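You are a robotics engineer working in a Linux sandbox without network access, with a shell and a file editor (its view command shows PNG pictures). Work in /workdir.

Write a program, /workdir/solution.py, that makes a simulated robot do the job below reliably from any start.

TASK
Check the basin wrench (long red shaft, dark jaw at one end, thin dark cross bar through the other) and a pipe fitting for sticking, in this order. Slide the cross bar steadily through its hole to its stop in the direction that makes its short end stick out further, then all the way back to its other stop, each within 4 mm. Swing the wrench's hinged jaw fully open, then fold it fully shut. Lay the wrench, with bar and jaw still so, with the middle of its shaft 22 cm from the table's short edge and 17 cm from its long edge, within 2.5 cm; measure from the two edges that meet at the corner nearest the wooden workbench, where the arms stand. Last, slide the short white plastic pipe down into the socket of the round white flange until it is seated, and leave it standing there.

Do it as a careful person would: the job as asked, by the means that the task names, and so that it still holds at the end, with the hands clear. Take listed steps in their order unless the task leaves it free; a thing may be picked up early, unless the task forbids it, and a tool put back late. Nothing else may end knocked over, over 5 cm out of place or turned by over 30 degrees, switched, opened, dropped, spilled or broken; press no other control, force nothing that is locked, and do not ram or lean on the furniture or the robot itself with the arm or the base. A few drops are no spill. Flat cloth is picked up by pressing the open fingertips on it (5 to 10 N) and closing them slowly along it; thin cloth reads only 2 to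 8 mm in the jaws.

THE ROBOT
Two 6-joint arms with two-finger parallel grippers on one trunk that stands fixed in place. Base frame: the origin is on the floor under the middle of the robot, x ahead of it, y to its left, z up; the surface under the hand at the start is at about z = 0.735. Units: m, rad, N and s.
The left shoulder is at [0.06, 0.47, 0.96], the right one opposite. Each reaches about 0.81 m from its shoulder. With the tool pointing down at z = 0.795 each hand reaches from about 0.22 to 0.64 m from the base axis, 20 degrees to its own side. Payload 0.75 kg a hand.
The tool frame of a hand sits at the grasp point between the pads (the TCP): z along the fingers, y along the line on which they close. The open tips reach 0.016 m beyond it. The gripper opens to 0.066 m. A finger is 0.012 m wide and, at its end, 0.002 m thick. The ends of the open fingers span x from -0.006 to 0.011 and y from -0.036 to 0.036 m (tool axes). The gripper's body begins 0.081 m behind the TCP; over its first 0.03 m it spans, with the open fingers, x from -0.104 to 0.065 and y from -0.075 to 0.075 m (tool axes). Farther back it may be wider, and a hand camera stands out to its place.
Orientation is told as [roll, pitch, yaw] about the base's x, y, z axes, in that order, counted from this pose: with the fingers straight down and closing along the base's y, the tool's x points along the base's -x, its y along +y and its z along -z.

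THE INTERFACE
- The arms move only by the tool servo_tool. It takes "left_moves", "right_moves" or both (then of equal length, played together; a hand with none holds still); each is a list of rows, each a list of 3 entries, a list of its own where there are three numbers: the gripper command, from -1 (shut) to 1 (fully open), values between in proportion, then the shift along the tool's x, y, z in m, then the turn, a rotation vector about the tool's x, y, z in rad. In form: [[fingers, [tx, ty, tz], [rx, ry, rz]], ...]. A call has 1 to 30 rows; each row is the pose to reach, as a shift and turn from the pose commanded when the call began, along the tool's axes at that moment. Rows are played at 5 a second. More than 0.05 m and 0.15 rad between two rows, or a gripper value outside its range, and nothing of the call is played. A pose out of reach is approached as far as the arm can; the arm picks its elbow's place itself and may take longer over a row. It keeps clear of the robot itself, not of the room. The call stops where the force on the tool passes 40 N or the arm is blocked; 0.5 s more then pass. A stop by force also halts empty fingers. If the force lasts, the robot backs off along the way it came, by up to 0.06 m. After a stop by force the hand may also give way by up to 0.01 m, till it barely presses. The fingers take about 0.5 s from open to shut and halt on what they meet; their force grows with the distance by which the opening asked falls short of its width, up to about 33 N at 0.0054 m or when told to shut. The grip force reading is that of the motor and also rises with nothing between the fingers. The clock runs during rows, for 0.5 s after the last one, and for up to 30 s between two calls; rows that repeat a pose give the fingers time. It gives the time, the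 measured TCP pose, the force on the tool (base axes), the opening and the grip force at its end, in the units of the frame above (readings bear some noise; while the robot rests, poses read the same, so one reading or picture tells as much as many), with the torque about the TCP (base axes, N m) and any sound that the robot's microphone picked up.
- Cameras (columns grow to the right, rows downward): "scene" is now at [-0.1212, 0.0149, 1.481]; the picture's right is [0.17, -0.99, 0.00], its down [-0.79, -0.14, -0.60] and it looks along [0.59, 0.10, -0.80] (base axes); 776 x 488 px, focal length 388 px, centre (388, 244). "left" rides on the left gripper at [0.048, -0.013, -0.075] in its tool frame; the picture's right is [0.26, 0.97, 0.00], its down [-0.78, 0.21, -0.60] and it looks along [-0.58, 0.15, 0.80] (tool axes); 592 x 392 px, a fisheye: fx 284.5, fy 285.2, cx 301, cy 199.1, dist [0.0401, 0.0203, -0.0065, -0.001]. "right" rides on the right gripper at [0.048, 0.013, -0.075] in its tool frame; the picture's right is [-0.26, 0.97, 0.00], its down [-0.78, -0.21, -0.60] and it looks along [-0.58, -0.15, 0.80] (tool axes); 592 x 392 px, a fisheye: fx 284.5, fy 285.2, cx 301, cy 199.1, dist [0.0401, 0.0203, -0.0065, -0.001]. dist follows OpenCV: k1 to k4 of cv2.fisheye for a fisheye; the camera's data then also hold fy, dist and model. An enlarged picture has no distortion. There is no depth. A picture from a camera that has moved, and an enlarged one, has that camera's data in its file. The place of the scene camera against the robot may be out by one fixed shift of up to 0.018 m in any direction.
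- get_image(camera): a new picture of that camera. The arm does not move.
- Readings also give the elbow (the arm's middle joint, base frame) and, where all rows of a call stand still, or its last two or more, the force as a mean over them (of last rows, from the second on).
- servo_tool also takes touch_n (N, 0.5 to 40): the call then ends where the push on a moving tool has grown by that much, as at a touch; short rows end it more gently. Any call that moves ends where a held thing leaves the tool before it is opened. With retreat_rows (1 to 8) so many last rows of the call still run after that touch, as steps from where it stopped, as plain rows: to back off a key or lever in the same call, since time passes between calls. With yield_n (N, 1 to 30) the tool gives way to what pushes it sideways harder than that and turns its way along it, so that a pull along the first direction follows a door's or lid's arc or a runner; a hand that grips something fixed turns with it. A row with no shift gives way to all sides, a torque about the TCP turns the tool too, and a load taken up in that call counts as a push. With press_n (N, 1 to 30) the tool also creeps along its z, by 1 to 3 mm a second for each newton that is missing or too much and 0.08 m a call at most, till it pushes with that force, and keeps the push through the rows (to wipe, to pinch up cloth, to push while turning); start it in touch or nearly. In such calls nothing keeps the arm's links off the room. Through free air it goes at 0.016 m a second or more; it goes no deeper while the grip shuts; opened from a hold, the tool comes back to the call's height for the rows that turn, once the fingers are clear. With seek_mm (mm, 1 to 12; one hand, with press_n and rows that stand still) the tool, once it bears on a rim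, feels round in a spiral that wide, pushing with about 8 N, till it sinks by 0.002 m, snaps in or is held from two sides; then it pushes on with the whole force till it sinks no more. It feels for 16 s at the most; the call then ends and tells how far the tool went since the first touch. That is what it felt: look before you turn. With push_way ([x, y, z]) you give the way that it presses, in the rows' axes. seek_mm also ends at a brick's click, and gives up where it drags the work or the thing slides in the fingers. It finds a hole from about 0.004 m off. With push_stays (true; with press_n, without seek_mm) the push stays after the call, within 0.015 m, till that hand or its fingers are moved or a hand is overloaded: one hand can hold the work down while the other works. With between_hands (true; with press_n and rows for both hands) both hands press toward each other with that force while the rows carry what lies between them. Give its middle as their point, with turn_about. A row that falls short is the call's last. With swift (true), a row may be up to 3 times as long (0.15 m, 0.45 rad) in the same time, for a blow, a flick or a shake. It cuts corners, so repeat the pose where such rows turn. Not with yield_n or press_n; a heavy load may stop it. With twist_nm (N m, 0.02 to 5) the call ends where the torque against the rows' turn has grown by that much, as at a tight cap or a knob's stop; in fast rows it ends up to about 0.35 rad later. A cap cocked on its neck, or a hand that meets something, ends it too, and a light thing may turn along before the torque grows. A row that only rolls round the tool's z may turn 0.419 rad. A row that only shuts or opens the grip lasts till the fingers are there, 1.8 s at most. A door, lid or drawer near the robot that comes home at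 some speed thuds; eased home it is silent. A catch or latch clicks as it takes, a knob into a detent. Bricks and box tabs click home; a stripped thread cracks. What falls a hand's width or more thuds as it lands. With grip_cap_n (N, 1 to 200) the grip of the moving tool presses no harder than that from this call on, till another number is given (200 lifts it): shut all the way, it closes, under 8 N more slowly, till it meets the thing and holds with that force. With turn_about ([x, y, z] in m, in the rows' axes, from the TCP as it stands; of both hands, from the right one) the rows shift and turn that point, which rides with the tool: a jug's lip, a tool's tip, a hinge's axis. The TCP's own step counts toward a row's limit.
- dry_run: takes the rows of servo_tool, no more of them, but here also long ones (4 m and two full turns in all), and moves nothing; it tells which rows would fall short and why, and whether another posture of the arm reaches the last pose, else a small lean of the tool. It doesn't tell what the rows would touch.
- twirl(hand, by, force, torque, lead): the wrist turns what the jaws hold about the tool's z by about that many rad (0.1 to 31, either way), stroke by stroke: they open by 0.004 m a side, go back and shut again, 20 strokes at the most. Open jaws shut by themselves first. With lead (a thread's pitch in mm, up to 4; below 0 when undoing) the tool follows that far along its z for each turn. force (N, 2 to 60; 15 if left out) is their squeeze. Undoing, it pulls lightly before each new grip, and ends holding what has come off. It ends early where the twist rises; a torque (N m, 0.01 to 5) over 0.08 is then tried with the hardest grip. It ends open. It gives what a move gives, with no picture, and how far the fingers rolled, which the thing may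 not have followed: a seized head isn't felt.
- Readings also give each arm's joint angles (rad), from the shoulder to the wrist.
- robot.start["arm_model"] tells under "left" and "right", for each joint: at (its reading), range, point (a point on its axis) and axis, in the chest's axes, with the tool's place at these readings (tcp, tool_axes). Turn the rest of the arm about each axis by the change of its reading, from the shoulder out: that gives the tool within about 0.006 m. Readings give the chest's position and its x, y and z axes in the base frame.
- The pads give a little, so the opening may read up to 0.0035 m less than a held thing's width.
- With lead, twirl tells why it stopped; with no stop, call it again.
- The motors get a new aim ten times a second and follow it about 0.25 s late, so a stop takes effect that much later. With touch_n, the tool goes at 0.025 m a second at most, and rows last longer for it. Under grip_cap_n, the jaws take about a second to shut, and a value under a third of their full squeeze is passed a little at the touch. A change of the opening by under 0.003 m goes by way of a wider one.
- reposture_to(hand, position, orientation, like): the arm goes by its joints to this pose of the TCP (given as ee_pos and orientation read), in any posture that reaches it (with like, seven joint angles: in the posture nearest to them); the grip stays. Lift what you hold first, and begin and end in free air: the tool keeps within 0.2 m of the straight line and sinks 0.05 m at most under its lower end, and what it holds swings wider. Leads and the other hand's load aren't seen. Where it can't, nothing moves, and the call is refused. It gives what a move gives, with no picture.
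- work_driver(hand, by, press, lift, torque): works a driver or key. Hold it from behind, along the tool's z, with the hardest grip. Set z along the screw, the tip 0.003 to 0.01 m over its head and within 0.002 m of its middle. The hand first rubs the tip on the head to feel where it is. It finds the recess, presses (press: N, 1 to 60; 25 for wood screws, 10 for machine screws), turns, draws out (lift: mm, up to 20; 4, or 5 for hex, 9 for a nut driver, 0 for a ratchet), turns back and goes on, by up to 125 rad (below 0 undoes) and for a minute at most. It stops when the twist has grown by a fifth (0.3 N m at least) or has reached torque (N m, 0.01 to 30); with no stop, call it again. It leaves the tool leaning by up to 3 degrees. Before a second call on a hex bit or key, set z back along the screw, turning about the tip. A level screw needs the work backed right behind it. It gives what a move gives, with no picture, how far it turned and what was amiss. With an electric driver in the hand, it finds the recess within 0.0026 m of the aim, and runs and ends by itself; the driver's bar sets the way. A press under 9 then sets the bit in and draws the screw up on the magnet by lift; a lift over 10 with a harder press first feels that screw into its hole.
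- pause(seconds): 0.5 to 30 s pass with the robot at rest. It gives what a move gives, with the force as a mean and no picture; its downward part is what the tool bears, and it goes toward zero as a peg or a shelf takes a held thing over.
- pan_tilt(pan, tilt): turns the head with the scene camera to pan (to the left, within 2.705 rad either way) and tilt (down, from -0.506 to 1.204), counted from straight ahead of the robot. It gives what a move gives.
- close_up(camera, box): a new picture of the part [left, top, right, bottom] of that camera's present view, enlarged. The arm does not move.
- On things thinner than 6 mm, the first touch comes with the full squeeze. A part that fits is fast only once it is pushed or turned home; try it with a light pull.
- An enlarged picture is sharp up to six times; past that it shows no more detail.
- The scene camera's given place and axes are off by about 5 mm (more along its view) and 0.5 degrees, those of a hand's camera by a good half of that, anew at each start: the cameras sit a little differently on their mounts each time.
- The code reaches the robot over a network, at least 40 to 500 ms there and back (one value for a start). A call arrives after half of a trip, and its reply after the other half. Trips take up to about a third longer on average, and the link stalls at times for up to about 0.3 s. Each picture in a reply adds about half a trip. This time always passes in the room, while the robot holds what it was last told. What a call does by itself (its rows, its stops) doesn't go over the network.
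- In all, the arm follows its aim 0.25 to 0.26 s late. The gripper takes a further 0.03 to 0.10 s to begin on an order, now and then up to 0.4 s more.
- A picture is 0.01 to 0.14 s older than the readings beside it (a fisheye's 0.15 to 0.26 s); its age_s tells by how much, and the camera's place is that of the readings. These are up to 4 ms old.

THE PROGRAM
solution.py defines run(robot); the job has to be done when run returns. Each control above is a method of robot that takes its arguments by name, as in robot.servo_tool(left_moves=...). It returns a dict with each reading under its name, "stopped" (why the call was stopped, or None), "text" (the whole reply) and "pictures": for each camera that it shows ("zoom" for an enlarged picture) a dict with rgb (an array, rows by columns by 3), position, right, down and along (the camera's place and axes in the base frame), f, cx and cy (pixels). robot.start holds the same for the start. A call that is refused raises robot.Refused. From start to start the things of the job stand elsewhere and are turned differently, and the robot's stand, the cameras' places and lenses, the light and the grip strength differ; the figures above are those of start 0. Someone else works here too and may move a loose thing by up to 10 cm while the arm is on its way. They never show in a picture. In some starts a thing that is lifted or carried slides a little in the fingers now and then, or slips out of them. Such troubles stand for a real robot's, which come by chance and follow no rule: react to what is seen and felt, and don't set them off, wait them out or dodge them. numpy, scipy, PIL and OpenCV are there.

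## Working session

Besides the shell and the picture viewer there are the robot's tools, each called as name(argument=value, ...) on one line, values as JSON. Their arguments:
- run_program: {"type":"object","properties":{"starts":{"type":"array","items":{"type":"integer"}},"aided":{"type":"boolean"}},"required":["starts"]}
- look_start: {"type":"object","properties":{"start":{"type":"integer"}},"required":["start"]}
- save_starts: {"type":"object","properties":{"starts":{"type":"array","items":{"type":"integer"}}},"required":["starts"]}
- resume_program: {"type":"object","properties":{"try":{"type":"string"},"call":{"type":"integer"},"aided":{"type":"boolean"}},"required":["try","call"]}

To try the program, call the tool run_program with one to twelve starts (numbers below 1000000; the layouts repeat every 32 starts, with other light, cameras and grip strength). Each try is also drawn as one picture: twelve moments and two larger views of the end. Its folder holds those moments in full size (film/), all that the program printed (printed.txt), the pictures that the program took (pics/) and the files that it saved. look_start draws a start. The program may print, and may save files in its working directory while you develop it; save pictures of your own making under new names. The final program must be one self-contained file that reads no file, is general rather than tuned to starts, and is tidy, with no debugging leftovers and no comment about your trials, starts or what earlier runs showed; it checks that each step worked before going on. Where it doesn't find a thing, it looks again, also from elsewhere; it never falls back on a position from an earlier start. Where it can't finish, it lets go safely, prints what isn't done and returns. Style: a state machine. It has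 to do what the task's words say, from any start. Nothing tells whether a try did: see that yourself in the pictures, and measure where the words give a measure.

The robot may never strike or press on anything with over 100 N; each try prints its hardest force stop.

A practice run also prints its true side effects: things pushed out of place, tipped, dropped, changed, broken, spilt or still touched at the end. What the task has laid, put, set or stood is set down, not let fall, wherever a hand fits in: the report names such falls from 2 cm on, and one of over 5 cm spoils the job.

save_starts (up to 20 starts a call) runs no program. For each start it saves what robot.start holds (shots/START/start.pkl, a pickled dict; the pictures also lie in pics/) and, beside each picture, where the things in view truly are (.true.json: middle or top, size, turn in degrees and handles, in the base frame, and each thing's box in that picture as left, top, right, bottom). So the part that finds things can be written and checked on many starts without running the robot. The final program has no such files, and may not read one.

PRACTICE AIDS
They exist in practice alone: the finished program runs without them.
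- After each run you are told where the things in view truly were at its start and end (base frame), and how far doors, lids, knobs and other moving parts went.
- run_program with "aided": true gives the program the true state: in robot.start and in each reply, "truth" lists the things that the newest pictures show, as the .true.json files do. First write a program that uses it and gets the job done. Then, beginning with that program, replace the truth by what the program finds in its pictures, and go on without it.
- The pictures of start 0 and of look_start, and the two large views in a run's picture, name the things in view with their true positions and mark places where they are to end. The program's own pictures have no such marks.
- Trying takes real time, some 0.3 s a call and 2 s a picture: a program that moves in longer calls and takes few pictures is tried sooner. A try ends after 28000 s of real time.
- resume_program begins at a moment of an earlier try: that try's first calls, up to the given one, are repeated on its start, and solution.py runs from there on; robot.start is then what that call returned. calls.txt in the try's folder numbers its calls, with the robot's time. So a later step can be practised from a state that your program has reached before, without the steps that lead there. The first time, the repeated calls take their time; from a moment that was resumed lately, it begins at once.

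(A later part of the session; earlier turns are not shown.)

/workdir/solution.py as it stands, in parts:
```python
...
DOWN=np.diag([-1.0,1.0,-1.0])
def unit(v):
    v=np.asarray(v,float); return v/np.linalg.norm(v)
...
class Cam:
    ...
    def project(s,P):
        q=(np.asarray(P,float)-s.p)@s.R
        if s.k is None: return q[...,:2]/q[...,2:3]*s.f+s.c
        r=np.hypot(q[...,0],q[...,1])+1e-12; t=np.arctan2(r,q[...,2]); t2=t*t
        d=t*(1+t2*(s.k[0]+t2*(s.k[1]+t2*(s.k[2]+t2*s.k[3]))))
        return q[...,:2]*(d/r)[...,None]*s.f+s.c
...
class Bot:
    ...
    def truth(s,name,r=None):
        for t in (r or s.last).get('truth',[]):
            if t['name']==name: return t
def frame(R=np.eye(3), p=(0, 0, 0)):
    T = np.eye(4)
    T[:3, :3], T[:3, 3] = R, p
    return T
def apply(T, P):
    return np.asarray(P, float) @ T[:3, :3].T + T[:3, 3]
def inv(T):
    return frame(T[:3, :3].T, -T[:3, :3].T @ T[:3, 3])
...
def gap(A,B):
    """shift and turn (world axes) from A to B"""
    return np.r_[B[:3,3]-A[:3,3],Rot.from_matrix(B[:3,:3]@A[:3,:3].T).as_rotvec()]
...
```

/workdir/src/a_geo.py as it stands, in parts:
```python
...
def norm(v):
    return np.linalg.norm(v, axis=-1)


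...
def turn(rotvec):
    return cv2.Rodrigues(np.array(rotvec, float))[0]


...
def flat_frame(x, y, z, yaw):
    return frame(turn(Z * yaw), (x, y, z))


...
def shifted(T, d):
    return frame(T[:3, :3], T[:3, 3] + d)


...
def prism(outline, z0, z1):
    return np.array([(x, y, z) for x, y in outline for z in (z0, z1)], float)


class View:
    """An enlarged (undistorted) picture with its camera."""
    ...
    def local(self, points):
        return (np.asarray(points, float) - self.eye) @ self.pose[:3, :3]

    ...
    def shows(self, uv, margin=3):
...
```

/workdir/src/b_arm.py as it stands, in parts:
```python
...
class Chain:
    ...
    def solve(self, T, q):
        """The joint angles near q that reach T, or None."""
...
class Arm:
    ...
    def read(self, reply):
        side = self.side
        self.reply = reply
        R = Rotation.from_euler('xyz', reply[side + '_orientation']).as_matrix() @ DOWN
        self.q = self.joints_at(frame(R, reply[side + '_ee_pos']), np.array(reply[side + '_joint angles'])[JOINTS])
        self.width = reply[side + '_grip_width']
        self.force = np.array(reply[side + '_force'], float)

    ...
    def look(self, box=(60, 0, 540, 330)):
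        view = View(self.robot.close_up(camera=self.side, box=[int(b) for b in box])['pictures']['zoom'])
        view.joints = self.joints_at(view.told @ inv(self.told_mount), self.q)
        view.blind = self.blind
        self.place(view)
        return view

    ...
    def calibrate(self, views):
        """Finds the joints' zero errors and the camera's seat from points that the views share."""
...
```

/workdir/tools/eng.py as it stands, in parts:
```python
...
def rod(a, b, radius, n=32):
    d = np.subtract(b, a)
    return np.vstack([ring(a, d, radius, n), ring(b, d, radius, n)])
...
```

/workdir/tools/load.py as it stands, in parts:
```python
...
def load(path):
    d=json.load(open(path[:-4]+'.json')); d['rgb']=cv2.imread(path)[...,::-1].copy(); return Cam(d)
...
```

```bash
cd /workdir; cat > src/c_fit.py <<'E'
# ---------------------------------------------------------------- fitting models to pictures

RED, DARK, PALE = 0, 1, 2


def edge_features(view):
    """Redness, darkness and faint brightness, each in units of a clear edge's slope."""
    if view.features is None:
        L = np.log(cv2.GaussianBlur(view.rgb.astype(np.float32), (0, 0), 1.0) + 6)
        light = L.mean(2)
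        view.features = np.dstack([(L[..., 0] - L[..., 1]) / 0.06, -light / 0.025, light / 0.006])
    return view.features


def depth_in(hull, points):
    """How far 2D points lie inside a convex polygon (negative outside)."""
    e = unit(np.roll(hull, -1, 0) - hull)
    d = points[:, None] - hull
    return (e[:, 0] * d[..., 1] - e[:, 1] * d[..., 0]).min(1)


def along_polygon(corners, step):
    sides = np.roll(corners, -1, 0) - corners
    ends = np.r_[0, np.cumsum(norm(sides))]
    s = np.arange(step / 2, ends[-1], step)
    i = np.searchsorted(ends, s, 'right') - 1
    tangents = unit(sides[i])
    return corners[i] + tangents * (s - ends[i])[:, None], tangents


def outline(view, bodies, poses):
    """Visible edge points as rows of body, point, tangent (in the body's frame) and kind.

    A body is a list of convex parts (corners, kind, spacing of edge points, solid). A part that is not
    solid is a mere rim, hidden only by later bodies."""
    hulls = []
    for b, (parts, T) in enumerate(zip(bodies, poses)):
        for corners, kind, step, solid in parts:
            uv = view.project(apply(T, corners))
            i = cv2.convexHull(uv.astype(np.float32), returnPoints=False).ravel()
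            hulls.append((b, corners[i], uv[i], kind, step, solid))
    rows = [np.zeros((0, 8))]
    for n, (b, corners, _, kind, step, solid) in enumerate(hulls):
        if not step or len(corners) < 3:
            continue
        points, tangents = along_polygon(corners, step)
        world = apply(poses[b], points)
        uv = view.project(world)
        ok = (view.local(world)[:, 2] > 0.03) & view.shows(uv)
        for m, other in enumerate(hulls):
            if m != n and other[5] and len(other[2]) > 2 and (solid or other[0] > b):
                ok &= depth_in(other[2], uv) < -0.05
        rows.append(np.c_[np.full(len(uv), b), points, tangents, np.full(len(uv), kind)][ok])
    return np.vstack(rows)


def placed(samples, poses, ahead=0.0):
    world = np.empty((len(samples), 3))
    for b, T in enumerate(poses):
        mine = samples[:, 0] == b
        world[mine] = apply(T, samples[mine, 1:4] + ahead * samples[mine, 4:7])
    return world


def find_edges(view, samples, poses, reach):
    """For each edge point: pixel, normal, pixels per metre, and the offsets and strengths of nearby edges."""
    world = placed(samples, poses)
    uv = view.project(world)
    tangent = view.project(placed(samples, poses, 0.001)) - uv
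    normal = unit(np.c_[tangent[:, 1], -tangent[:, 0]])
    scale = view.f / view.local(world)[:, 2]
    span = int(np.clip(reach * np.median(scale), 4, 90))
    steps = np.arange(-span - 2, span + 3)
    kind = samples[:, 7].astype(int)
    profile = 0
    for k in np.linspace(-1, 1, 7):
        mid = uv + tangent * k * np.where(kind == RED, 4.0, 0.8)[:, None]
        q = (mid[:, None] + steps[:, None] * normal[:, None]).astype(np.float32)
        strip = cv2.remap(edge_features(view), q[..., 0], q[..., 1], cv2.INTER_LINEAR, borderMode=cv2.BORDER_REPLICATE)
        profile = profile + strip[np.arange(len(uv)), :, kind] / 7
    slope = (profile[:, :-2] - profile[:, 2:]) / 2
    slope = np.where((kind == PALE)[:, None], np.abs(slope), slope)
    a, b, c = slope[:, :-2], slope[:, 1:-1], slope[:, 2:]
    peak = (b > a) & (b >= c) & (b > 0.3)
    strength = np.where(peak, b * b / (1 + b * b), 0)
    offset = steps[2:-2] + np.where(peak, 0.5 * (a - c) / np.minimum(a - 2 * b + c, -1e-6), 0)
    best = np.argsort(-strength, 1)[:, :6]
    return uv, normal, scale, np.take_along_axis(offset, best, 1), np.take_along_axis(strength, best, 1)


class Fit:
    """Moves a model till its outline lies on the pictures' edges.

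    poses_of(x) gives the bodies' poses; spread tells how far each part of x may be from the guess."""

    def __init__(self, views, bodies, poses_of, guess, spread, reaches=(0.008, 0.004, 0.002)):
        guess, spread = np.array(guess, float), np.array(spread, float)
        free = np.flatnonzero(spread > 0)
        prior = np.diag(spread[free] ** -2.0)
        self.x, self.doubt = guess.copy(), spread.copy()
        self.body, self.hit = np.zeros((2, 0))
        for reach in reaches:
            poses = poses_of(self.x)
            moved = [poses_of(self.x + 1e-5 * (np.arange(len(guess)) == j)) for j in free]
            rows = []
            for v, view in enumerate(views):
                samples = outline(view, bodies, poses)
                if len(samples):
                    uv, normal, scale, offset, strength = find_edges(view, samples, poses, reach)
                    J = np.stack([((view.project(placed(samples, m)) - uv) * normal).sum(1) / 1e-5 for m in moved], 1)
                    rows.append((J, offset, strength, scale, samples[:, 0], np.c_[np.full(len(uv), v), uv, normal]))
            if not rows:
                return
            J, offset, strength, scale, self.body, self.marks = (np.concatenate(c) for c in zip(*rows))
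            dx = np.zeros(len(free))
            for s in np.geomspace(reach / 2, max(reach / 10, 0.0002), 14):
                sigma = np.maximum(s * scale, 0.8)
                w = strength * np.exp(-0.5 * ((offset - (J @ dx)[:, None]) / sigma[:, None]) ** 2)
                w *= (0.3 / sigma ** 2 / (w.sum(1) + 0.15))[:, None]
                A = prior + J.T @ (J * w.sum(1)[:, None])
                dx = np.linalg.solve(A, J.T @ (w * offset).sum(1) + prior @ (guess - self.x)[free])
            self.x[free] += dx
            self.doubt[free] = np.sqrt(np.diag(np.linalg.inv(A)))
            near = np.abs(offset - (J @ dx)[:, None]) < np.maximum(0.0007 * scale, 1.5)[:, None]
            self.hit = (strength * near).max(1)

    def support(self, body=None, least=12):
        """The share of a body's outline that lies on edges; 0 if too little of it is in view."""
        hit = self.hit if body is None else self.hit[self.body == body]
        return hit.sum() / max(len(hit), least) if len(hit) >= least / 2 else 0.0


E
cat > tools/dev.py <<'E'
import sys, glob, json, os
for _f in sorted(glob.glob('/workdir/src/[a-z]_*.py')): exec(compile(open(_f).read(), _f, 'exec'))
def save(path, im): cv2.imwrite(path, np.ascontiguousarray(np.clip(im,0,255).astype(np.uint8)[..., ::-1]) if im.ndim == 3 else im)
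def grid(ims, cols, w=None):
    if w: ims = [cv2.resize(i, (w, int(i.shape[0]*w/i.shape[1])), interpolation=cv2.INTER_AREA) for i in ims]
    H = max(i.shape[0] for i in ims); W = max(i.shape[1] for i in ims); rows = (len(ims)+cols-1)//cols
    out = np.zeros((H*rows, W*cols, 3), np.uint8)
    for k, i in enumerate(ims):
        if i.ndim == 2: i = np.dstack([i]*3)
        out[k//cols*H:k//cols*H+i.shape[0], k%cols*W:k%cols*W+i.shape[1]] = i
    return out
def load_view(path):
    d = json.load(open(path[:-4]+'.json')); d['rgb'] = cv2.imread(path)[..., ::-1].copy(); return View(d)
def ortho(view, T, xr, yr, res):
    xs = np.arange(xr[0], xr[1], res); ys = np.arange(yr[1], yr[0], -res); A, B = np.meshgrid(xs, ys)
    uv = view.project(apply(T, np.dstack([A, B, 0*A]))).astype(np.float32)
    return cv2.remap(view.rgb, uv[..., 0], uv[..., 1], cv2.INTER_CUBIC)
def marks(view, fit, v=0, scale=1):
    im = cv2.resize(view.rgb, None, fx=scale, fy=scale, interpolation=cv2.INTER_CUBIC)
    for m, h in zip(fit.marks, fit.hit):
        if m[0] == v: cv2.circle(im, tuple(((m[1:3]+0.5)*scale*8-4).astype(int).tolist()), 8, (0, 255, 0) if h > 0.4 else (0, 80, 255), -1, cv2.LINE_AA, 3)
    return im
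def crop(im, uv, m=20, size=400):
    lo = uv.min(0)-m; hi = uv.max(0)+m; c = (lo+hi)/2; s = (hi-lo).max()
    M = np.array([[size/s, 0, size/2-c[0]*size/s], [0, size/s, size/2-c[1]*size/s]])
    return cv2.warpAffine(im, M, (size, size), flags=cv2.INTER_CUBIC)
E
cat > tools/build.sh <<'E'
#!/bin/bash
# usage: build.sh [experiment.py]
cd /workdir; cat src/[a-z]_*.py $1 > solution.py; python3 -m py_compile solution.py
E
chmod +x tools/build.sh
cat > scratch/e5.py <<'E'
def tool(p, yaw, pitch=0.0, roll=0.0):
    return frame(turn(Z*yaw) @ turn(Y*pitch) @ turn(X*roll) @ DOWN, p)
def aimed(arm, target, dist, yaw, pitch=0.0, roll=0.0):
    """tool pose whose camera looks at target"""
    T = tool((0,0,0), yaw, pitch, roll); C = T @ arm.mount
    d = C[:3,:3] @ unit([0, -0.35, 1])
    return shifted(T, np.asarray(target) - d*dist - C[:3,3])
def calib(arm, target):
    sh = arm.chain.points[1]; az = np.arctan2(*(target - sh)[1::-1]); views = []
    for yaw, pitch, roll, dist in ((0,0,0,.24),(0.9,-0.3,0,.24),(1.2,-0.2,-0.35,.26),(0.3,-0.5,0.3,.22),(-0.3,0.0,-0.3,.28),(-1.0,-0.2,0.3,.24),(-0.8,-0.4,0,.22),(0,-0.6,0,.26)):
        T = aimed(arm, target, dist, az+yaw, pitch, roll)
        try: arm.go(T, 0.04)
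        except Trouble as e: print('skip', yaw); continue
        views.append(arm.look())
    t=time.process_time(); print(arm.calibrate(views), time.process_time()-t)
    return views, az
def run(robot):
    L, R = Arm(robot,'left'), Arm(robot,'right')
    w = truth(robot.start,'basin wrench'); W = flat_frame(*w['centre'], np.radians(w['yaw']))
    arm, other = (L,R) if W[1,3] > -0.05 else (R,L)
    other.go(tool((0.3, np.sign(other.chain.points[1][1])*0.55, 1.05), 0), 0.04)
    views, az = calib(arm, W[:3,3])
    for name, p in (('bar',(-0.125,0.02,0)),('jaw',(0.14,-0.015,0))):
        for yaw, pitch in ((0,0),(1.2,-0.1),(-1.0,-0.1),(0,-0.5)):
            T = aimed(arm, apply(W,p), 0.17, az+yaw, pitch)
            try: arm.go(T, 0.04)
            except Trouble as e: print('skip'); continue
            g0 = gap(arm.pose,T); t0 = arm.reply['t']; arm.go(T, within=0.001); g = gap(arm.pose,T)
            print(name, (g0*1000).round(1), (g*1000).round(1), round(arm.reply['t']-t0,1), T[2,3].round(3))
            v = arm.look((150,10,430,190)); v.blind=None; views.append(v)
    print((arm.lag_fix*1000).round(1))
    pickle.dump(dict(views=[v.__dict__ for v in views], truth=robot.start['truth'], zero=arm.zero), open('log.pkl','wb'))
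E
tools/build.sh scratch/e5.py
```

```text
(no output)
```

run_program(starts=[9,5], aided=true)

```text
start 9: the program ran to its end; ended at 106 s after 62 calls; force stops 0; side effects: none; picture: runs/011_start9/film.png
truly, at the start (base frame, m): wrench cross bar middle [0.279, 0.003, 0.744], slid to 0.008 (shut 0.0, open 0.03); wrench jaw middle [0.498, 0.17, 0.746], turned to 0.2 degrees (shut 0.0, open 60.0); basin wrench middle [0.39, 0.075, 0.745], turned 46.0 degrees; white pipe stub middle [0.387, -0.086, 0.746], turned -31.0 degrees; socket flange middle [0.495, -0.028, 0.751], turned 36.0 degrees; bagged supply tube middle [0.379, 0.251, 0.745], turned 43.0 degrees; brad box middle [0.604, 0.317, 0.746], turned 108.0 degrees; solder spool middle [0.681, 0.29, 0.756], turned 5.0 degrees; large roller wheel middle [0.537, 0.104, 0.747], turned to 0.7 degrees (shut 0.0, open 360.0); rubber eraser block middle [0.552, -0.177, 0.747], turned 35.0 degrees; torpedo level middle [0.683, 0.198, 0.747], turned 136.0 degrees; square key middle [0.58, -0.175, 0.742], turned -56.0 degrees; rubber stopper middle [0.574, -0.202, 0.746], turned 45.0 degrees; spline roller middle [0.625, 0.099, 0.747], turned -3.0 degrees; carpenter pencil middle [0.604, -0.139, 0.741], turned 27.0 degrees; brass slug middle [0.6, -0.157, 0.741], turned 45.0 degrees
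truly, at the end (base frame, m): wrench cross bar middle [0.205, 0.01, 0.744], slid to 0.008 (shut 0.0, open 0.03); wrench jaw middle [0.417, 0.186, 0.746], turned to 0.1 degrees (shut 0.0, open 60.0); basin wrench middle [0.313, 0.086, 0.745], turned 49.0 degrees; white pipe stub middle [0.387, -0.086, 0.746], turned -31.0 degrees; socket flange middle [0.495, -0.028, 0.751], turned 36.0 degrees; bagged supply tube middle [0.379, 0.251, 0.745], turned 43.0 degrees; large roller wheel middle [0.537, 0.104, 0.747], turned to 0.7 degrees (shut 0.0, open 360.0); spline roller middle [0.625, 0.099, 0.747], turned -3.0 degrees; brad box middle [0.604, 0.317, 0.746], turned 108.0 degrees; torpedo level middle [0.683, 0.198, 0.747], turned 136.0 degrees; large screwdriver middle [0.639, 0.158, 0.748], turned 153.0 degrees; solder spool middle [0.681, 0.29, 0.756], turned 5.0 degrees; midget wrench pouch middle [0.622, 0.021, 0.738], turned 44.0 degrees; small roller wheel middle [0.713, 0.095, 0.747], turned to 0.4 degrees (shut 0.0, open 360.0); bagged drain plug middle [0.765, 0.209, 0.775], turned -45.0 degrees; yellow pencil middle [0.639, -0.056, 0.744], turned -132.0 degrees
truly, parts that move: wrench cross bar slides from 0 (shut) to 30 (open) mm: 8 at the start, 8 to 8 on the way, 8 at the end; wrench jaw turns from 0 (shut) to 60 (open) degrees: 0.2 at the start, 0.1 to 0.2 on the way, 0.1 at the end; large roller wheel turns from 0 (shut) to 360 (open) degrees: 0.7 at the start, 0.7 to 0.7 on the way, 0.7 at the end; small roller wheel turns from 0 (shut) to 360 (open) degrees: 0.4 at the start, 0.4 to 0.4 on the way, 0.4 at the end
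calibrated left 489 [ 0.   -0.5   0.12 -2.56  0.32  0.33] [-2.   0.5 -0.3] [ 0.19 -0.01 -0.  ] 0.13
True 11.100707435999999
bar [  1.4   0.8   2.4  -7.9 -12.   -2. ] [-0.2 -0.4  0.9 -2.  -1.9 -1.4] 2.4 0.832
bar [ 3.5 -1.7  2.3 -5.4  0.6  4.6] [ 0.4  0.7  0.1  3.2 -3.7  1.8] 2.3 0.831
bar [-0.9 -0.2 -1.3  4.6  3.3 -5.3] [-0.1  0.3  0.4  0.6  0.4 -3. ] 3.3 0.831
bar [ 3.8 -4.6 -0.4 -4.  -1.8  2.9] [ 0.2  0.1  0.4 -0.8 -2.3  0.1] 3.5 0.82
jaw [-4.6 -5.1  3.7 -3.6  6.7  3.1] [-0.6  0.5 -0.4  2.7  3.1 -0.1] 3.3 0.832
jaw [ 0.8  0.6 -1.9 -0.6  7.1  4.3] [ 0.8 -0.9  3.7 -1.9 -5.2  3.9] 6.8 0.831
jaw [ 1.  -2.2  2.6 -3.1 -4.6  3.3] [-0.2 -0.5 -0.3  0.6  0.7 -2.6] 4.5 0.831
jaw [-3.7 -0.3 -3.3  3.6  2.5 -2.7] [-0.4  0.1  0.2 -1.4 -2.2  2.4] 6.8 0.82
[[  4.5  17.  -14.1  23.1  -2.   -7.4]
 [  4.9  11.5 -19.1  12.6  -8.4 -12.6]]

start 5: the program ran to its end; ended at 89 s after 45 calls; force stops 0; side effects: none; picture: runs/011_start5/film.png
truly, at the start (base frame, m): wrench cross bar middle [0.248, -0.08, 0.744], slid to 0.008 (shut 0.0, open 0.03); wrench jaw middle [0.521, -0.117, 0.746], turned to 0.2 degrees (shut 0.0, open 60.0); basin wrench middle [0.376, -0.108, 0.745], turned 1.0 degrees; folding table top [0.45, -0.6, 0.735], turned -90.0 degrees; white pipe stub middle [0.252, -0.333, 0.746], turned -4.0 degrees; socket flange middle [0.38, -0.293, 0.751], turned -90.0 degrees; bagged supply tube middle [0.445, -0.041, 0.745], turned -2.0 degrees; large roller wheel middle [0.453, -0.256, 0.747], turned to 0.7 degrees (shut 0.0, open 360.0); midget wrench pouch middle [0.455, -0.375, 0.738], turned -1.0 degrees; amber screwdriver middle [0.399, -0.453, 0.751], turned -179.0 degrees; spline roller middle [0.512, -0.322, 0.747], turned -48.0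 degrees; carpenter pencil middle [0.329, -0.475, 0.741], turned -18.0 degrees; rubber eraser block middle [0.265, -0.466, 0.747], turned -10.0 degrees; large socket middle [0.349, -0.501, 0.748], turned 0.0 degrees; brass slug middle [0.314, -0.485, 0.741], turned 0.0 degrees; dark nut middle [0.298, -0.483, 0.741], turned 0.0 degrees
truly, at the end (base frame, m): wrench cross bar middle [0.172, -0.138, 0.744], slid to 0.008 (shut 0.0, open 0.03); wrench jaw middle [0.445, -0.174, 0.746], turned to 0.4 degrees (shut 0.0, open 60.0); basin wrench middle [0.301, -0.165, 0.745], turned 1.0 degrees; folding table top [0.45, -0.6, 0.735], turned -90.0 degrees; white pipe stub middle [0.252, -0.333, 0.746], turned -4.0 degrees; socket flange middle [0.38, -0.293, 0.751], turned -90.0 degrees; large roller wheel middle [0.453, -0.256, 0.747], turned to 0.7 degrees (shut 0.0, open 360.0); bagged supply tube middle [0.445, -0.041, 0.745], turned -2.0 degrees; brad box middle [0.652, -0.153, 0.746], turned 63.0 degrees; spline roller middle [0.512, -0.322, 0.747], turned -48.0 degrees; torpedo level middle [0.623, -0.292, 0.747], turned 91.0 degrees; solder spool middle [0.686, -0.226, 0.756], turned -40.0 degrees; large screwdriver middle [0.563, -0.29, 0.748], turned 108.0 degrees; midget wrench pouch middle [0.455, -0.375, 0.738], turned -1.0 degrees; bagged drain plug middle [0.689, -0.343, 0.775], turned -90.0 degrees; amber screwdriver middle [0.399, -0.453, 0.751], turned -179.0 degrees
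truly, parts that move: wrench cross bar slides from 0 (shut) to 30 (open) mm: 8 at the start, 8 to 8 on the way, 8 at the end; wrench jaw turns from 0 (shut) to 60 (open) degrees: 0.2 at the start, 0.2 to 0.4 on the way, 0.4 at the end; large roller wheel turns from 0 (shut) to 360 (open) degrees: 0.7 at the start, 0.7 to 0.7 on the way, 0.7 at the end; small roller wheel turns from 0 (shut) to 360 (open) degrees: 0.4 at the start, 0.4 to 0.4 on the way, 0.4 at the end
calibrated right 816 [ 0.   -0.19  0.17 -1.41  1.24 -0.9 ] [2.3 2.3 0.2] [-0.03  0.12 -0.  ] 0.13
True 10.418704106
bar [-0.2 -0.3  0.3 -0.7  3.3 -2. ] [-0.1 -0.2  0.2 -1.3 -0.2  3. ] 1.2 0.834
bar [ 0.4  0.8 -0.2 -1.1 -2.7  4.2] [-0.1 -0.4 -0.2  4.4 -4.5 -4.1] 2.3 0.834
bar [-0.3 -1.6 -0.9  0.1  4.8 -2.6] [ 0.  -0.3  0.1  0.5 -4.5  3.6] 1.2 0.834
bar [-0.5 -0.3 -0.2  2.3  4.7  2.8] [-0.5 -0.1 -0.2  2.3  4.7  2.8] 1.3 0.824
jaw [  0.3  -0.4   2.2 -10.7  -8.3  -5.2] [-0.4 -0.3  0.  -4.1  1.9 -9.9] 2.4 0.834
jaw [ 0.9 -1.2  1.  -8.4 -4.5 -2.5] [-0.6 -0.1  0.1 -1.6 -6.5  2.2] 1.2 0.834
jaw [ 1.   1.   2.6  1.4  4.8 -5. ] [-0.2 -0.4  0.7 -4.1 -4.2  5.1] 2.4 0.834
jaw [ 0.1 -0.6 -2.1 -1.4  4.   0.4] [-0.3 -0.1 -0.3  0.7  1.9 -0.6] 2.5 0.824
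[[ 1.3  0.7 -0.6  5.1 -2.2  6.9]
 [-0.8 -0.5 -0.  -9.2  0.6 -2.6]]
```

```bash
cd /workdir; head -30 runs/011_start9/calls.txt | cut -c1-200; python3 - <<'E'
import sys; sys.path.insert(0,'tools')
from dev import *
D=pickle.load(open('runs/011_start9/log.pkl','rb'))
save('scratch/a.png',grid([v['rgb'] for v in D['views']],4,380))
E
```

```text
1 3.5 s servo_tool
2 6.0 s servo_tool
3 6.3 s close_up
4 9.8 s servo_tool
5 10.0 s close_up
6 11.8 s servo_tool
7 12.1 s close_up
8 15.5 s servo_tool
9 15.7 s close_up
10 19.2 s servo_tool
11 19.4 s close_up
12 22.5 s servo_tool
13 22.8 s close_up
14 24.4 s servo_tool
15 24.6 s close_up
16 27.6 s servo_tool
17 27.9 s close_up
18 41.1 s servo_tool
19 42.3 s servo_tool
20 43.5 s servo_tool
21 43.7 s close_up
22 47.5 s servo_tool
23 48.7 s servo_tool
24 49.8 s servo_tool
25 50.0 s close_up
26 56.3 s servo_tool
27 57.4 s servo_tool
28 58.5 s servo_tool
29 59.6 s servo_tool
30 59.9 s close_up
```

View /workdir/scratch/a.png

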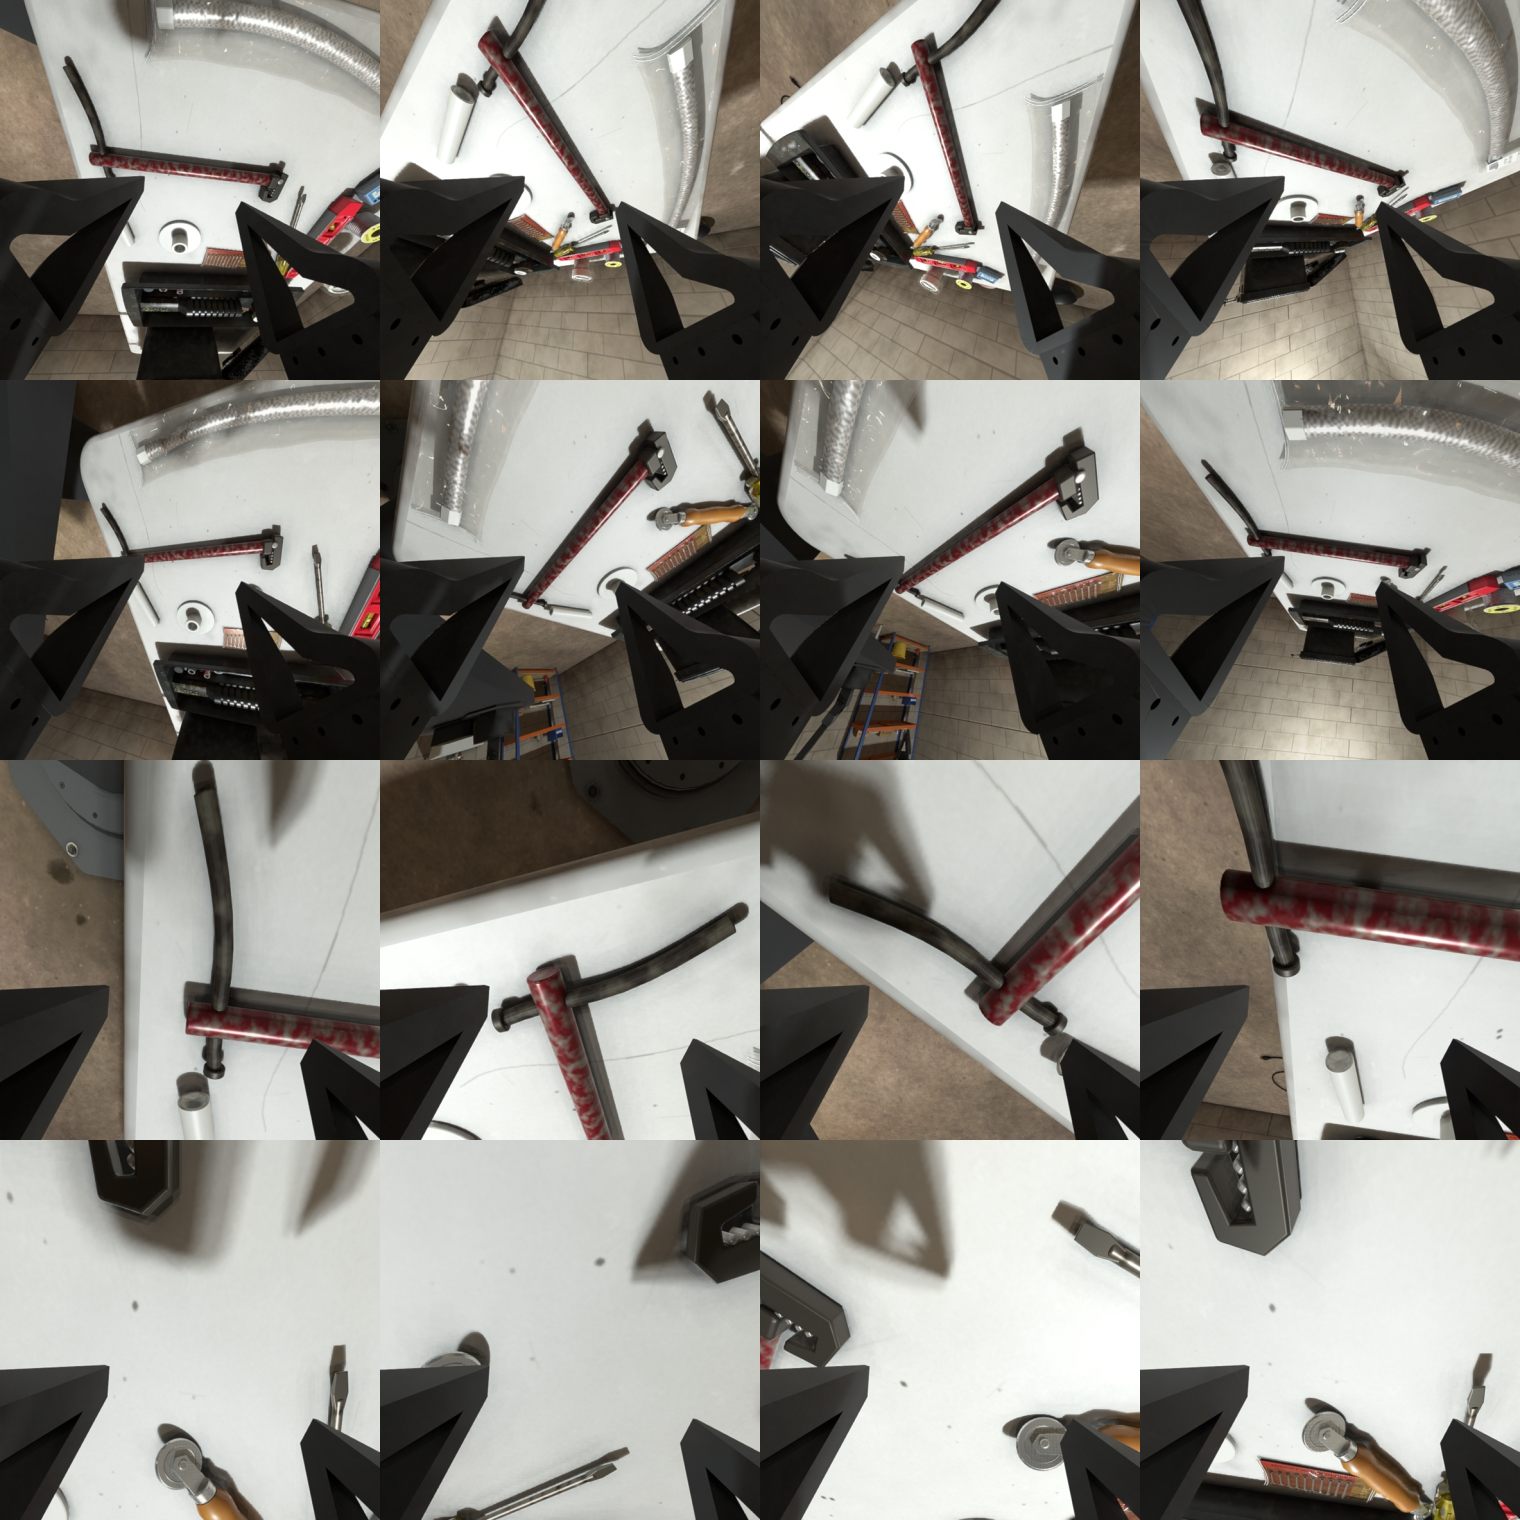

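```bash
cd /workdir; cat >> tools/dev.py <<'E'
def views_of(run, key='views'):
    D = pickle.load(open(f'/workdir/runs/{run}/log.pkl','rb')); out = []
    for d in D[key]:
        v = View.__new__(View); v.__dict__.update(d); out.append(v)
    return out, D
E
cat > scratch/w1.py <<'E'
import sys; sys.path.insert(0,'tools')
from dev import *
V,D=views_of('011_start9')
W=flat_frame(0.39,0.075,0.745,np.radians(46))
ims=[]
for i in (8,9,10):
    im=ortho(V[i],W,(-0.16,-0.10),(-0.05,0.10),0.0002); ims.append(np.rot90(im).copy())
for i in (5,6):
    im=ortho(V[i],shifted(W,Z*0.009),(0.105,0.18),(-0.05,0.03),0.0002); ims.append(im)
a=grid(ims[:3],1); b=grid(ims[3:],1)
out=np.zeros((900,750+375,3),np.uint8); out[:a.shape[0],:750]=a[:900,:750]; out[:b.shape[0],750:]=(255*(b[:,:375]/255)**0.6)
save('scratch/a.png',out)
E
python3 scratch/w1.py
```

```text
(no output)
```

View /workdir/scratch/a.png

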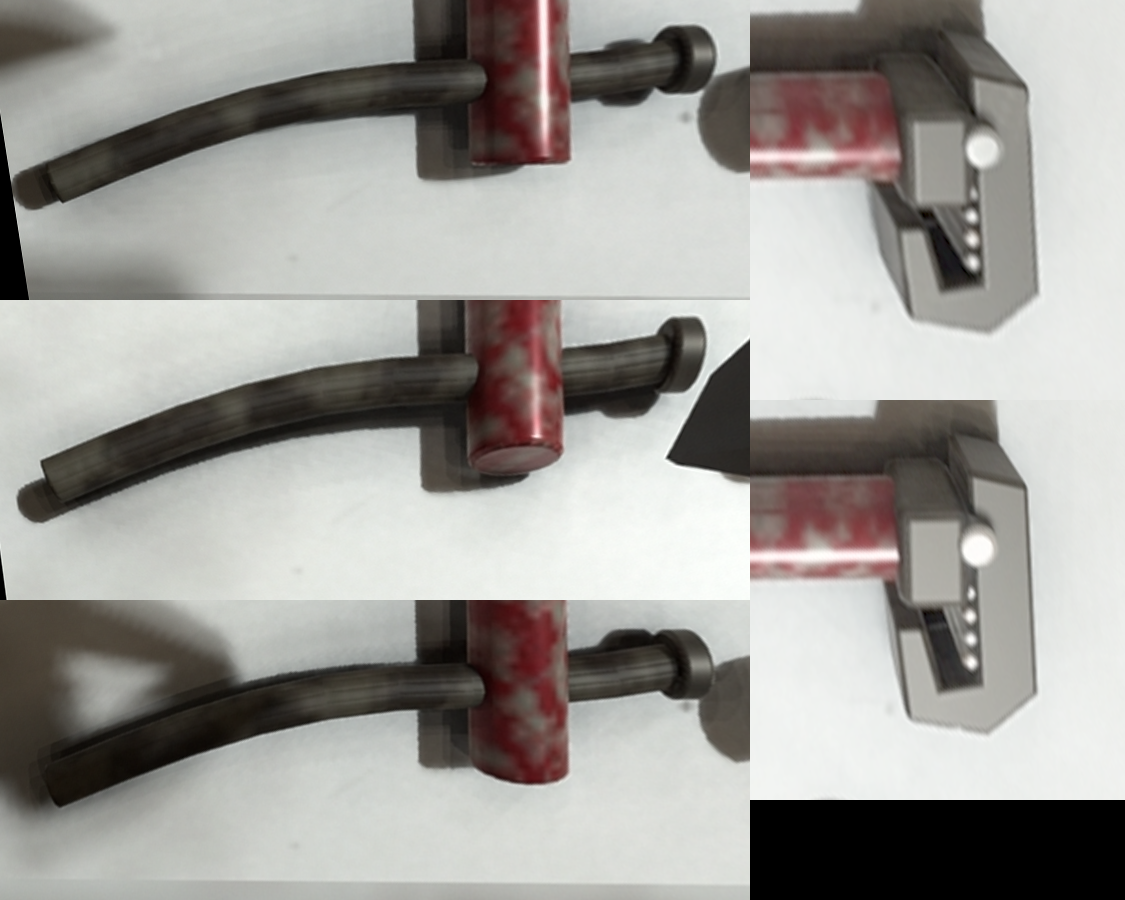

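```bash
cd /workdir; cat > scratch/w2.py <<'E'
import sys; sys.path.insert(0,'tools')
from dev import *
V,D=views_of('011_start9'); V=V[:11]
for v in V[8:]: v.blind=None
d=dict(r=0.009,x0=-0.14,x1=0.126,br=0.0043,capr=0.0064,cap0=-0.0345,cap1=-0.030,capx=-0.1205,b0=-0.1225,b1=-0.1245,b2=-0.1245,b3=-0.1275,b4=-0.1345,b5=-0.1435,tipy=0.091,bz=0,
   k0=0.126,k1=0.139,ky=0.009,kh=0.01,jh=0.009,
   a0x=0.141,a0y=0.0165,a1x=0.1505,a1y=0.0135,a2x=0.153,a2y=-0.026,a3x=0.1435,a3y=-0.0335,a4x=0.128,a4y=-0.031,a5x=0.126,a5y=-0.014)
def bodies(d):
    D=type('D',(),d)
    shaft=[(rod([D.x0,0,0],[D.x1,0,0],D.r),RED,0.003,True),(prism([(D.k0,-D.ky),(D.k1,-D.ky),(D.k1,D.ky),(D.k0,D.ky)],-D.kh,D.kh),DARK,0.0015,True)]
    pts=np.array([[D.capx,D.cap1,0],[D.b0,-0.015,0],[D.b1,0.008,0],[D.b2,0.026,0],[D.b3,0.046,0],[D.b4,0.068,0],[D.b5,D.tipy,0]])+[0,0,D.bz]
    bar=[(rod(a,b,D.br,16),DARK,0.002,True) for a,b in zip(pts,pts[1:])]+[(rod(pts[0],pts[0]+unit(pts[0]-pts[1])*(D.cap1-D.cap0),D.capr,24),DARK,0.001,True)]
    P=[(d[f'a{i}x'],d[f'a{i}y']) for i in range(6)]
    jaw=[(prism([P[0],P[1],P[2],P[3],(0.141,-0.025)],-D.jh,D.jh),DARK,0.0015,True),(prism([P[3],P[4],P[5],(0.141,-0.014)],-D.jh,D.jh),DARK,0.0015,True)]
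    return [shaft,bar,jaw]
def poses(x): 
    T=flat_frame(*x[:4])@frame(turn(X*x[4])); return [T,T,T]
x=[0.39,0.075,0.745,np.radians(46),0]
f=Fit(V,bodies(d),poses,x,[.01,.01,.005,.03,0.02]); x=f.x; print(x,np.degrees(x[3:]),[f.support(b) for b in range(3)])
# dims: numeric derivative of the outline's support along the normal
def edges(v,B,P):
    S=outline(v,B,P); 
    if not len(S): return None
    uv,n,sc,off,st=find_edges(v,S,P,0.002)
    w=st*np.exp(-0.5*(off/np.maximum(0.001*sc,1.0)[:,None])**2); k=w.argmax(1); i=np.arange(len(k))
    return uv+n*off[i,k][:,None],w[i,k],sc
def sdist(v,B,P,uv):
    out=np.full(len(uv),1e9); 
    for parts,T in zip(B,P):
        for c,*_ in parts:
            q=v.project(apply(T,c)); h=q[cv2.convexHull(q.astype(np.float32),returnPoints=False).ravel()]
            dd=depth_in(h,uv); out=np.where(abs(dd)<abs(out),dd,out)
    return out
keys=[k for k in d if k not in('x0',)]; d0=dict(d)
for it in range(4):
    B,P=bodies(d),poses(x); E=[edges(v,B,P) for v in V]
    def res(y):
        dd=dict(d); dd.update(zip(keys,y[5:])); B,P=bodies(dd),poses(y[:5])
        return np.concatenate([sdist(v,B,P,e[0])*np.sqrt(e[1]) for v,e in zip(V,E) if e]+[(y[5:]-[d0[k] for k in keys])/0.001])
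    y=least_squares(res,np.r_[x,[d[k] for k in keys]],loss='cauchy',f_scale=0.7,x_scale=0.001,max_nfev=5,diff_step=None).x
    x=y[:5]; d.update(zip(keys,y[5:]))
print(x,np.degrees(x[3:])); print({k:round(float(v)*1000,1) for k,v in d.items()})
f=Fit(V,bodies(d),poses,x,[1e-5]*5,(0.002,)); print([f.support(b) for b in range(3)])
T=poses(x)[0]; ims=[]
for i in (8,9,10): ims.append(crop(marks(V[i],f,i),f.marks[(f.marks[:,0]==i)&(f.body==1),1:3],10,380))
for i in (4,5,6): ims.append(crop(marks(V[i],f,i,3),3*f.marks[(f.marks[:,0]==i)&(f.body==2),1:3],30,380))
save('scratch/a.png',grid(ims,3))
E
time python3 scratch/w2.py
```

```text
[ 0.39100945  0.07434057  0.74614205  0.81665687 -0.04065022] [46.79099224 -2.32908599] [np.float32(0.43886638), np.float32(0.24435388), np.float32(0.32480466)]
[ 0.39048513  0.07511462  0.74828969  0.81698663 -0.058578  ] [46.80988581 -3.3562722 ]
{'r': 8.2, 'x0': -140.0, 'x1': 126.3, 'br': 4.0, 'capr': 5.7, 'cap0': -34.8, 'cap1': -29.7, 'capx': -120.3, 'b0': -122.0, 'b1': -123.1, 'b2': -124.1, 'b3': -127.7, 'b4': -135.0, 'b5': -157.1, 'tipy': 128.3, 'bz': -1.3, 'k0': 125.2, 'k1': 138.9, 'ky': 8.7, 'kh': 11.3, 'jh': 8.4, 'a0x': 139.8, 'a0y': 15.4, 'a1x': 148.3, 'a1y': 15.5, 'a2x': 149.7, 'a2y': -23.7, 'a3x': 144.0, 'a3y': -35.3, 'a4x': 127.5, 'a4y': -27.4, 'a5x': 125.5, 'a5y': -14.1}
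[np.float32(0.54569906), np.float32(0.2398874), np.float32(0.5196971)]
real	0m15.063s
user	0m16.801s
sys	0m0.188s
```

View /workdir/scratch/a.png

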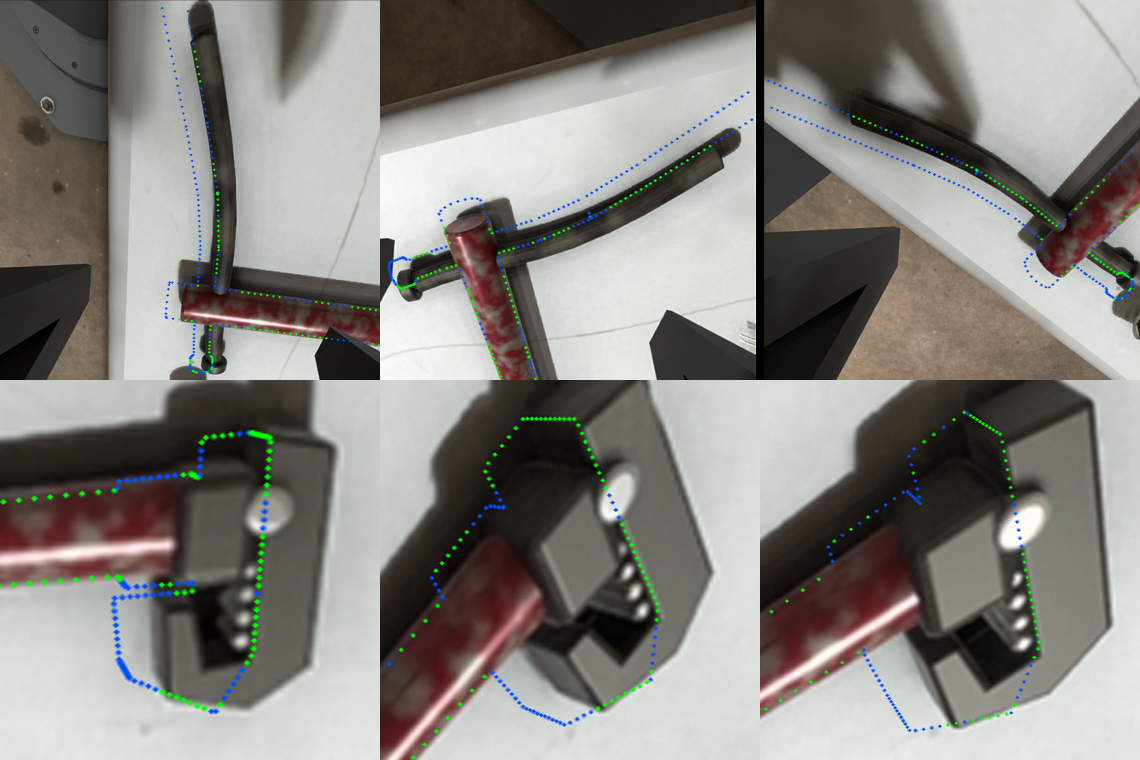

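```bash
cd /workdir; sed -i 's/^x=\[0.39,0.075,0.745,np.radians(46),0\]/x=[0.39+0.007,0.075+0.006,0.745,np.radians(46.8),0]/' scratch/w2.py; python3 scratch/w2.py
```

```text
[ 0.39553346  0.08038358  0.7478166   0.81332226 -0.02719861] [46.59993282 -1.5583656 ] [np.float32(0.469646), np.float32(0.57060987), np.float32(0.7879841)]
[ 0.39551435  0.08046374  0.74831777  0.81689303 -0.01459281] [46.80452297 -0.83610656]
{'r': 8.2, 'x0': -140.0, 'x1': 126.1, 'br': 4.3, 'capr': 6.3, 'cap0': -35.1, 'cap1': -30.4, 'capx': -121.0, 'b0': -123.1, 'b1': -123.8, 'b2': -124.8, 'b3': -127.7, 'b4': -134.1, 'b5': -143.2, 'tipy': 91.6, 'bz': -1.7, 'k0': 125.0, 'k1': 139.6, 'ky': 8.1, 'kh': 12.9, 'jh': 8.7, 'a0x': 141.6, 'a0y': 16.1, 'a1x': 151.7, 'a1y': 12.1, 'a2x': 152.9, 'a2y': -26.8, 'a3x': 143.4, 'a3y': -36.0, 'a4x': 127.7, 'a4y': -31.3, 'a5x': 126.6, 'a5y': -15.7}
[np.float32(0.5755964), np.float32(0.61237097), np.float32(0.8711322)]
```

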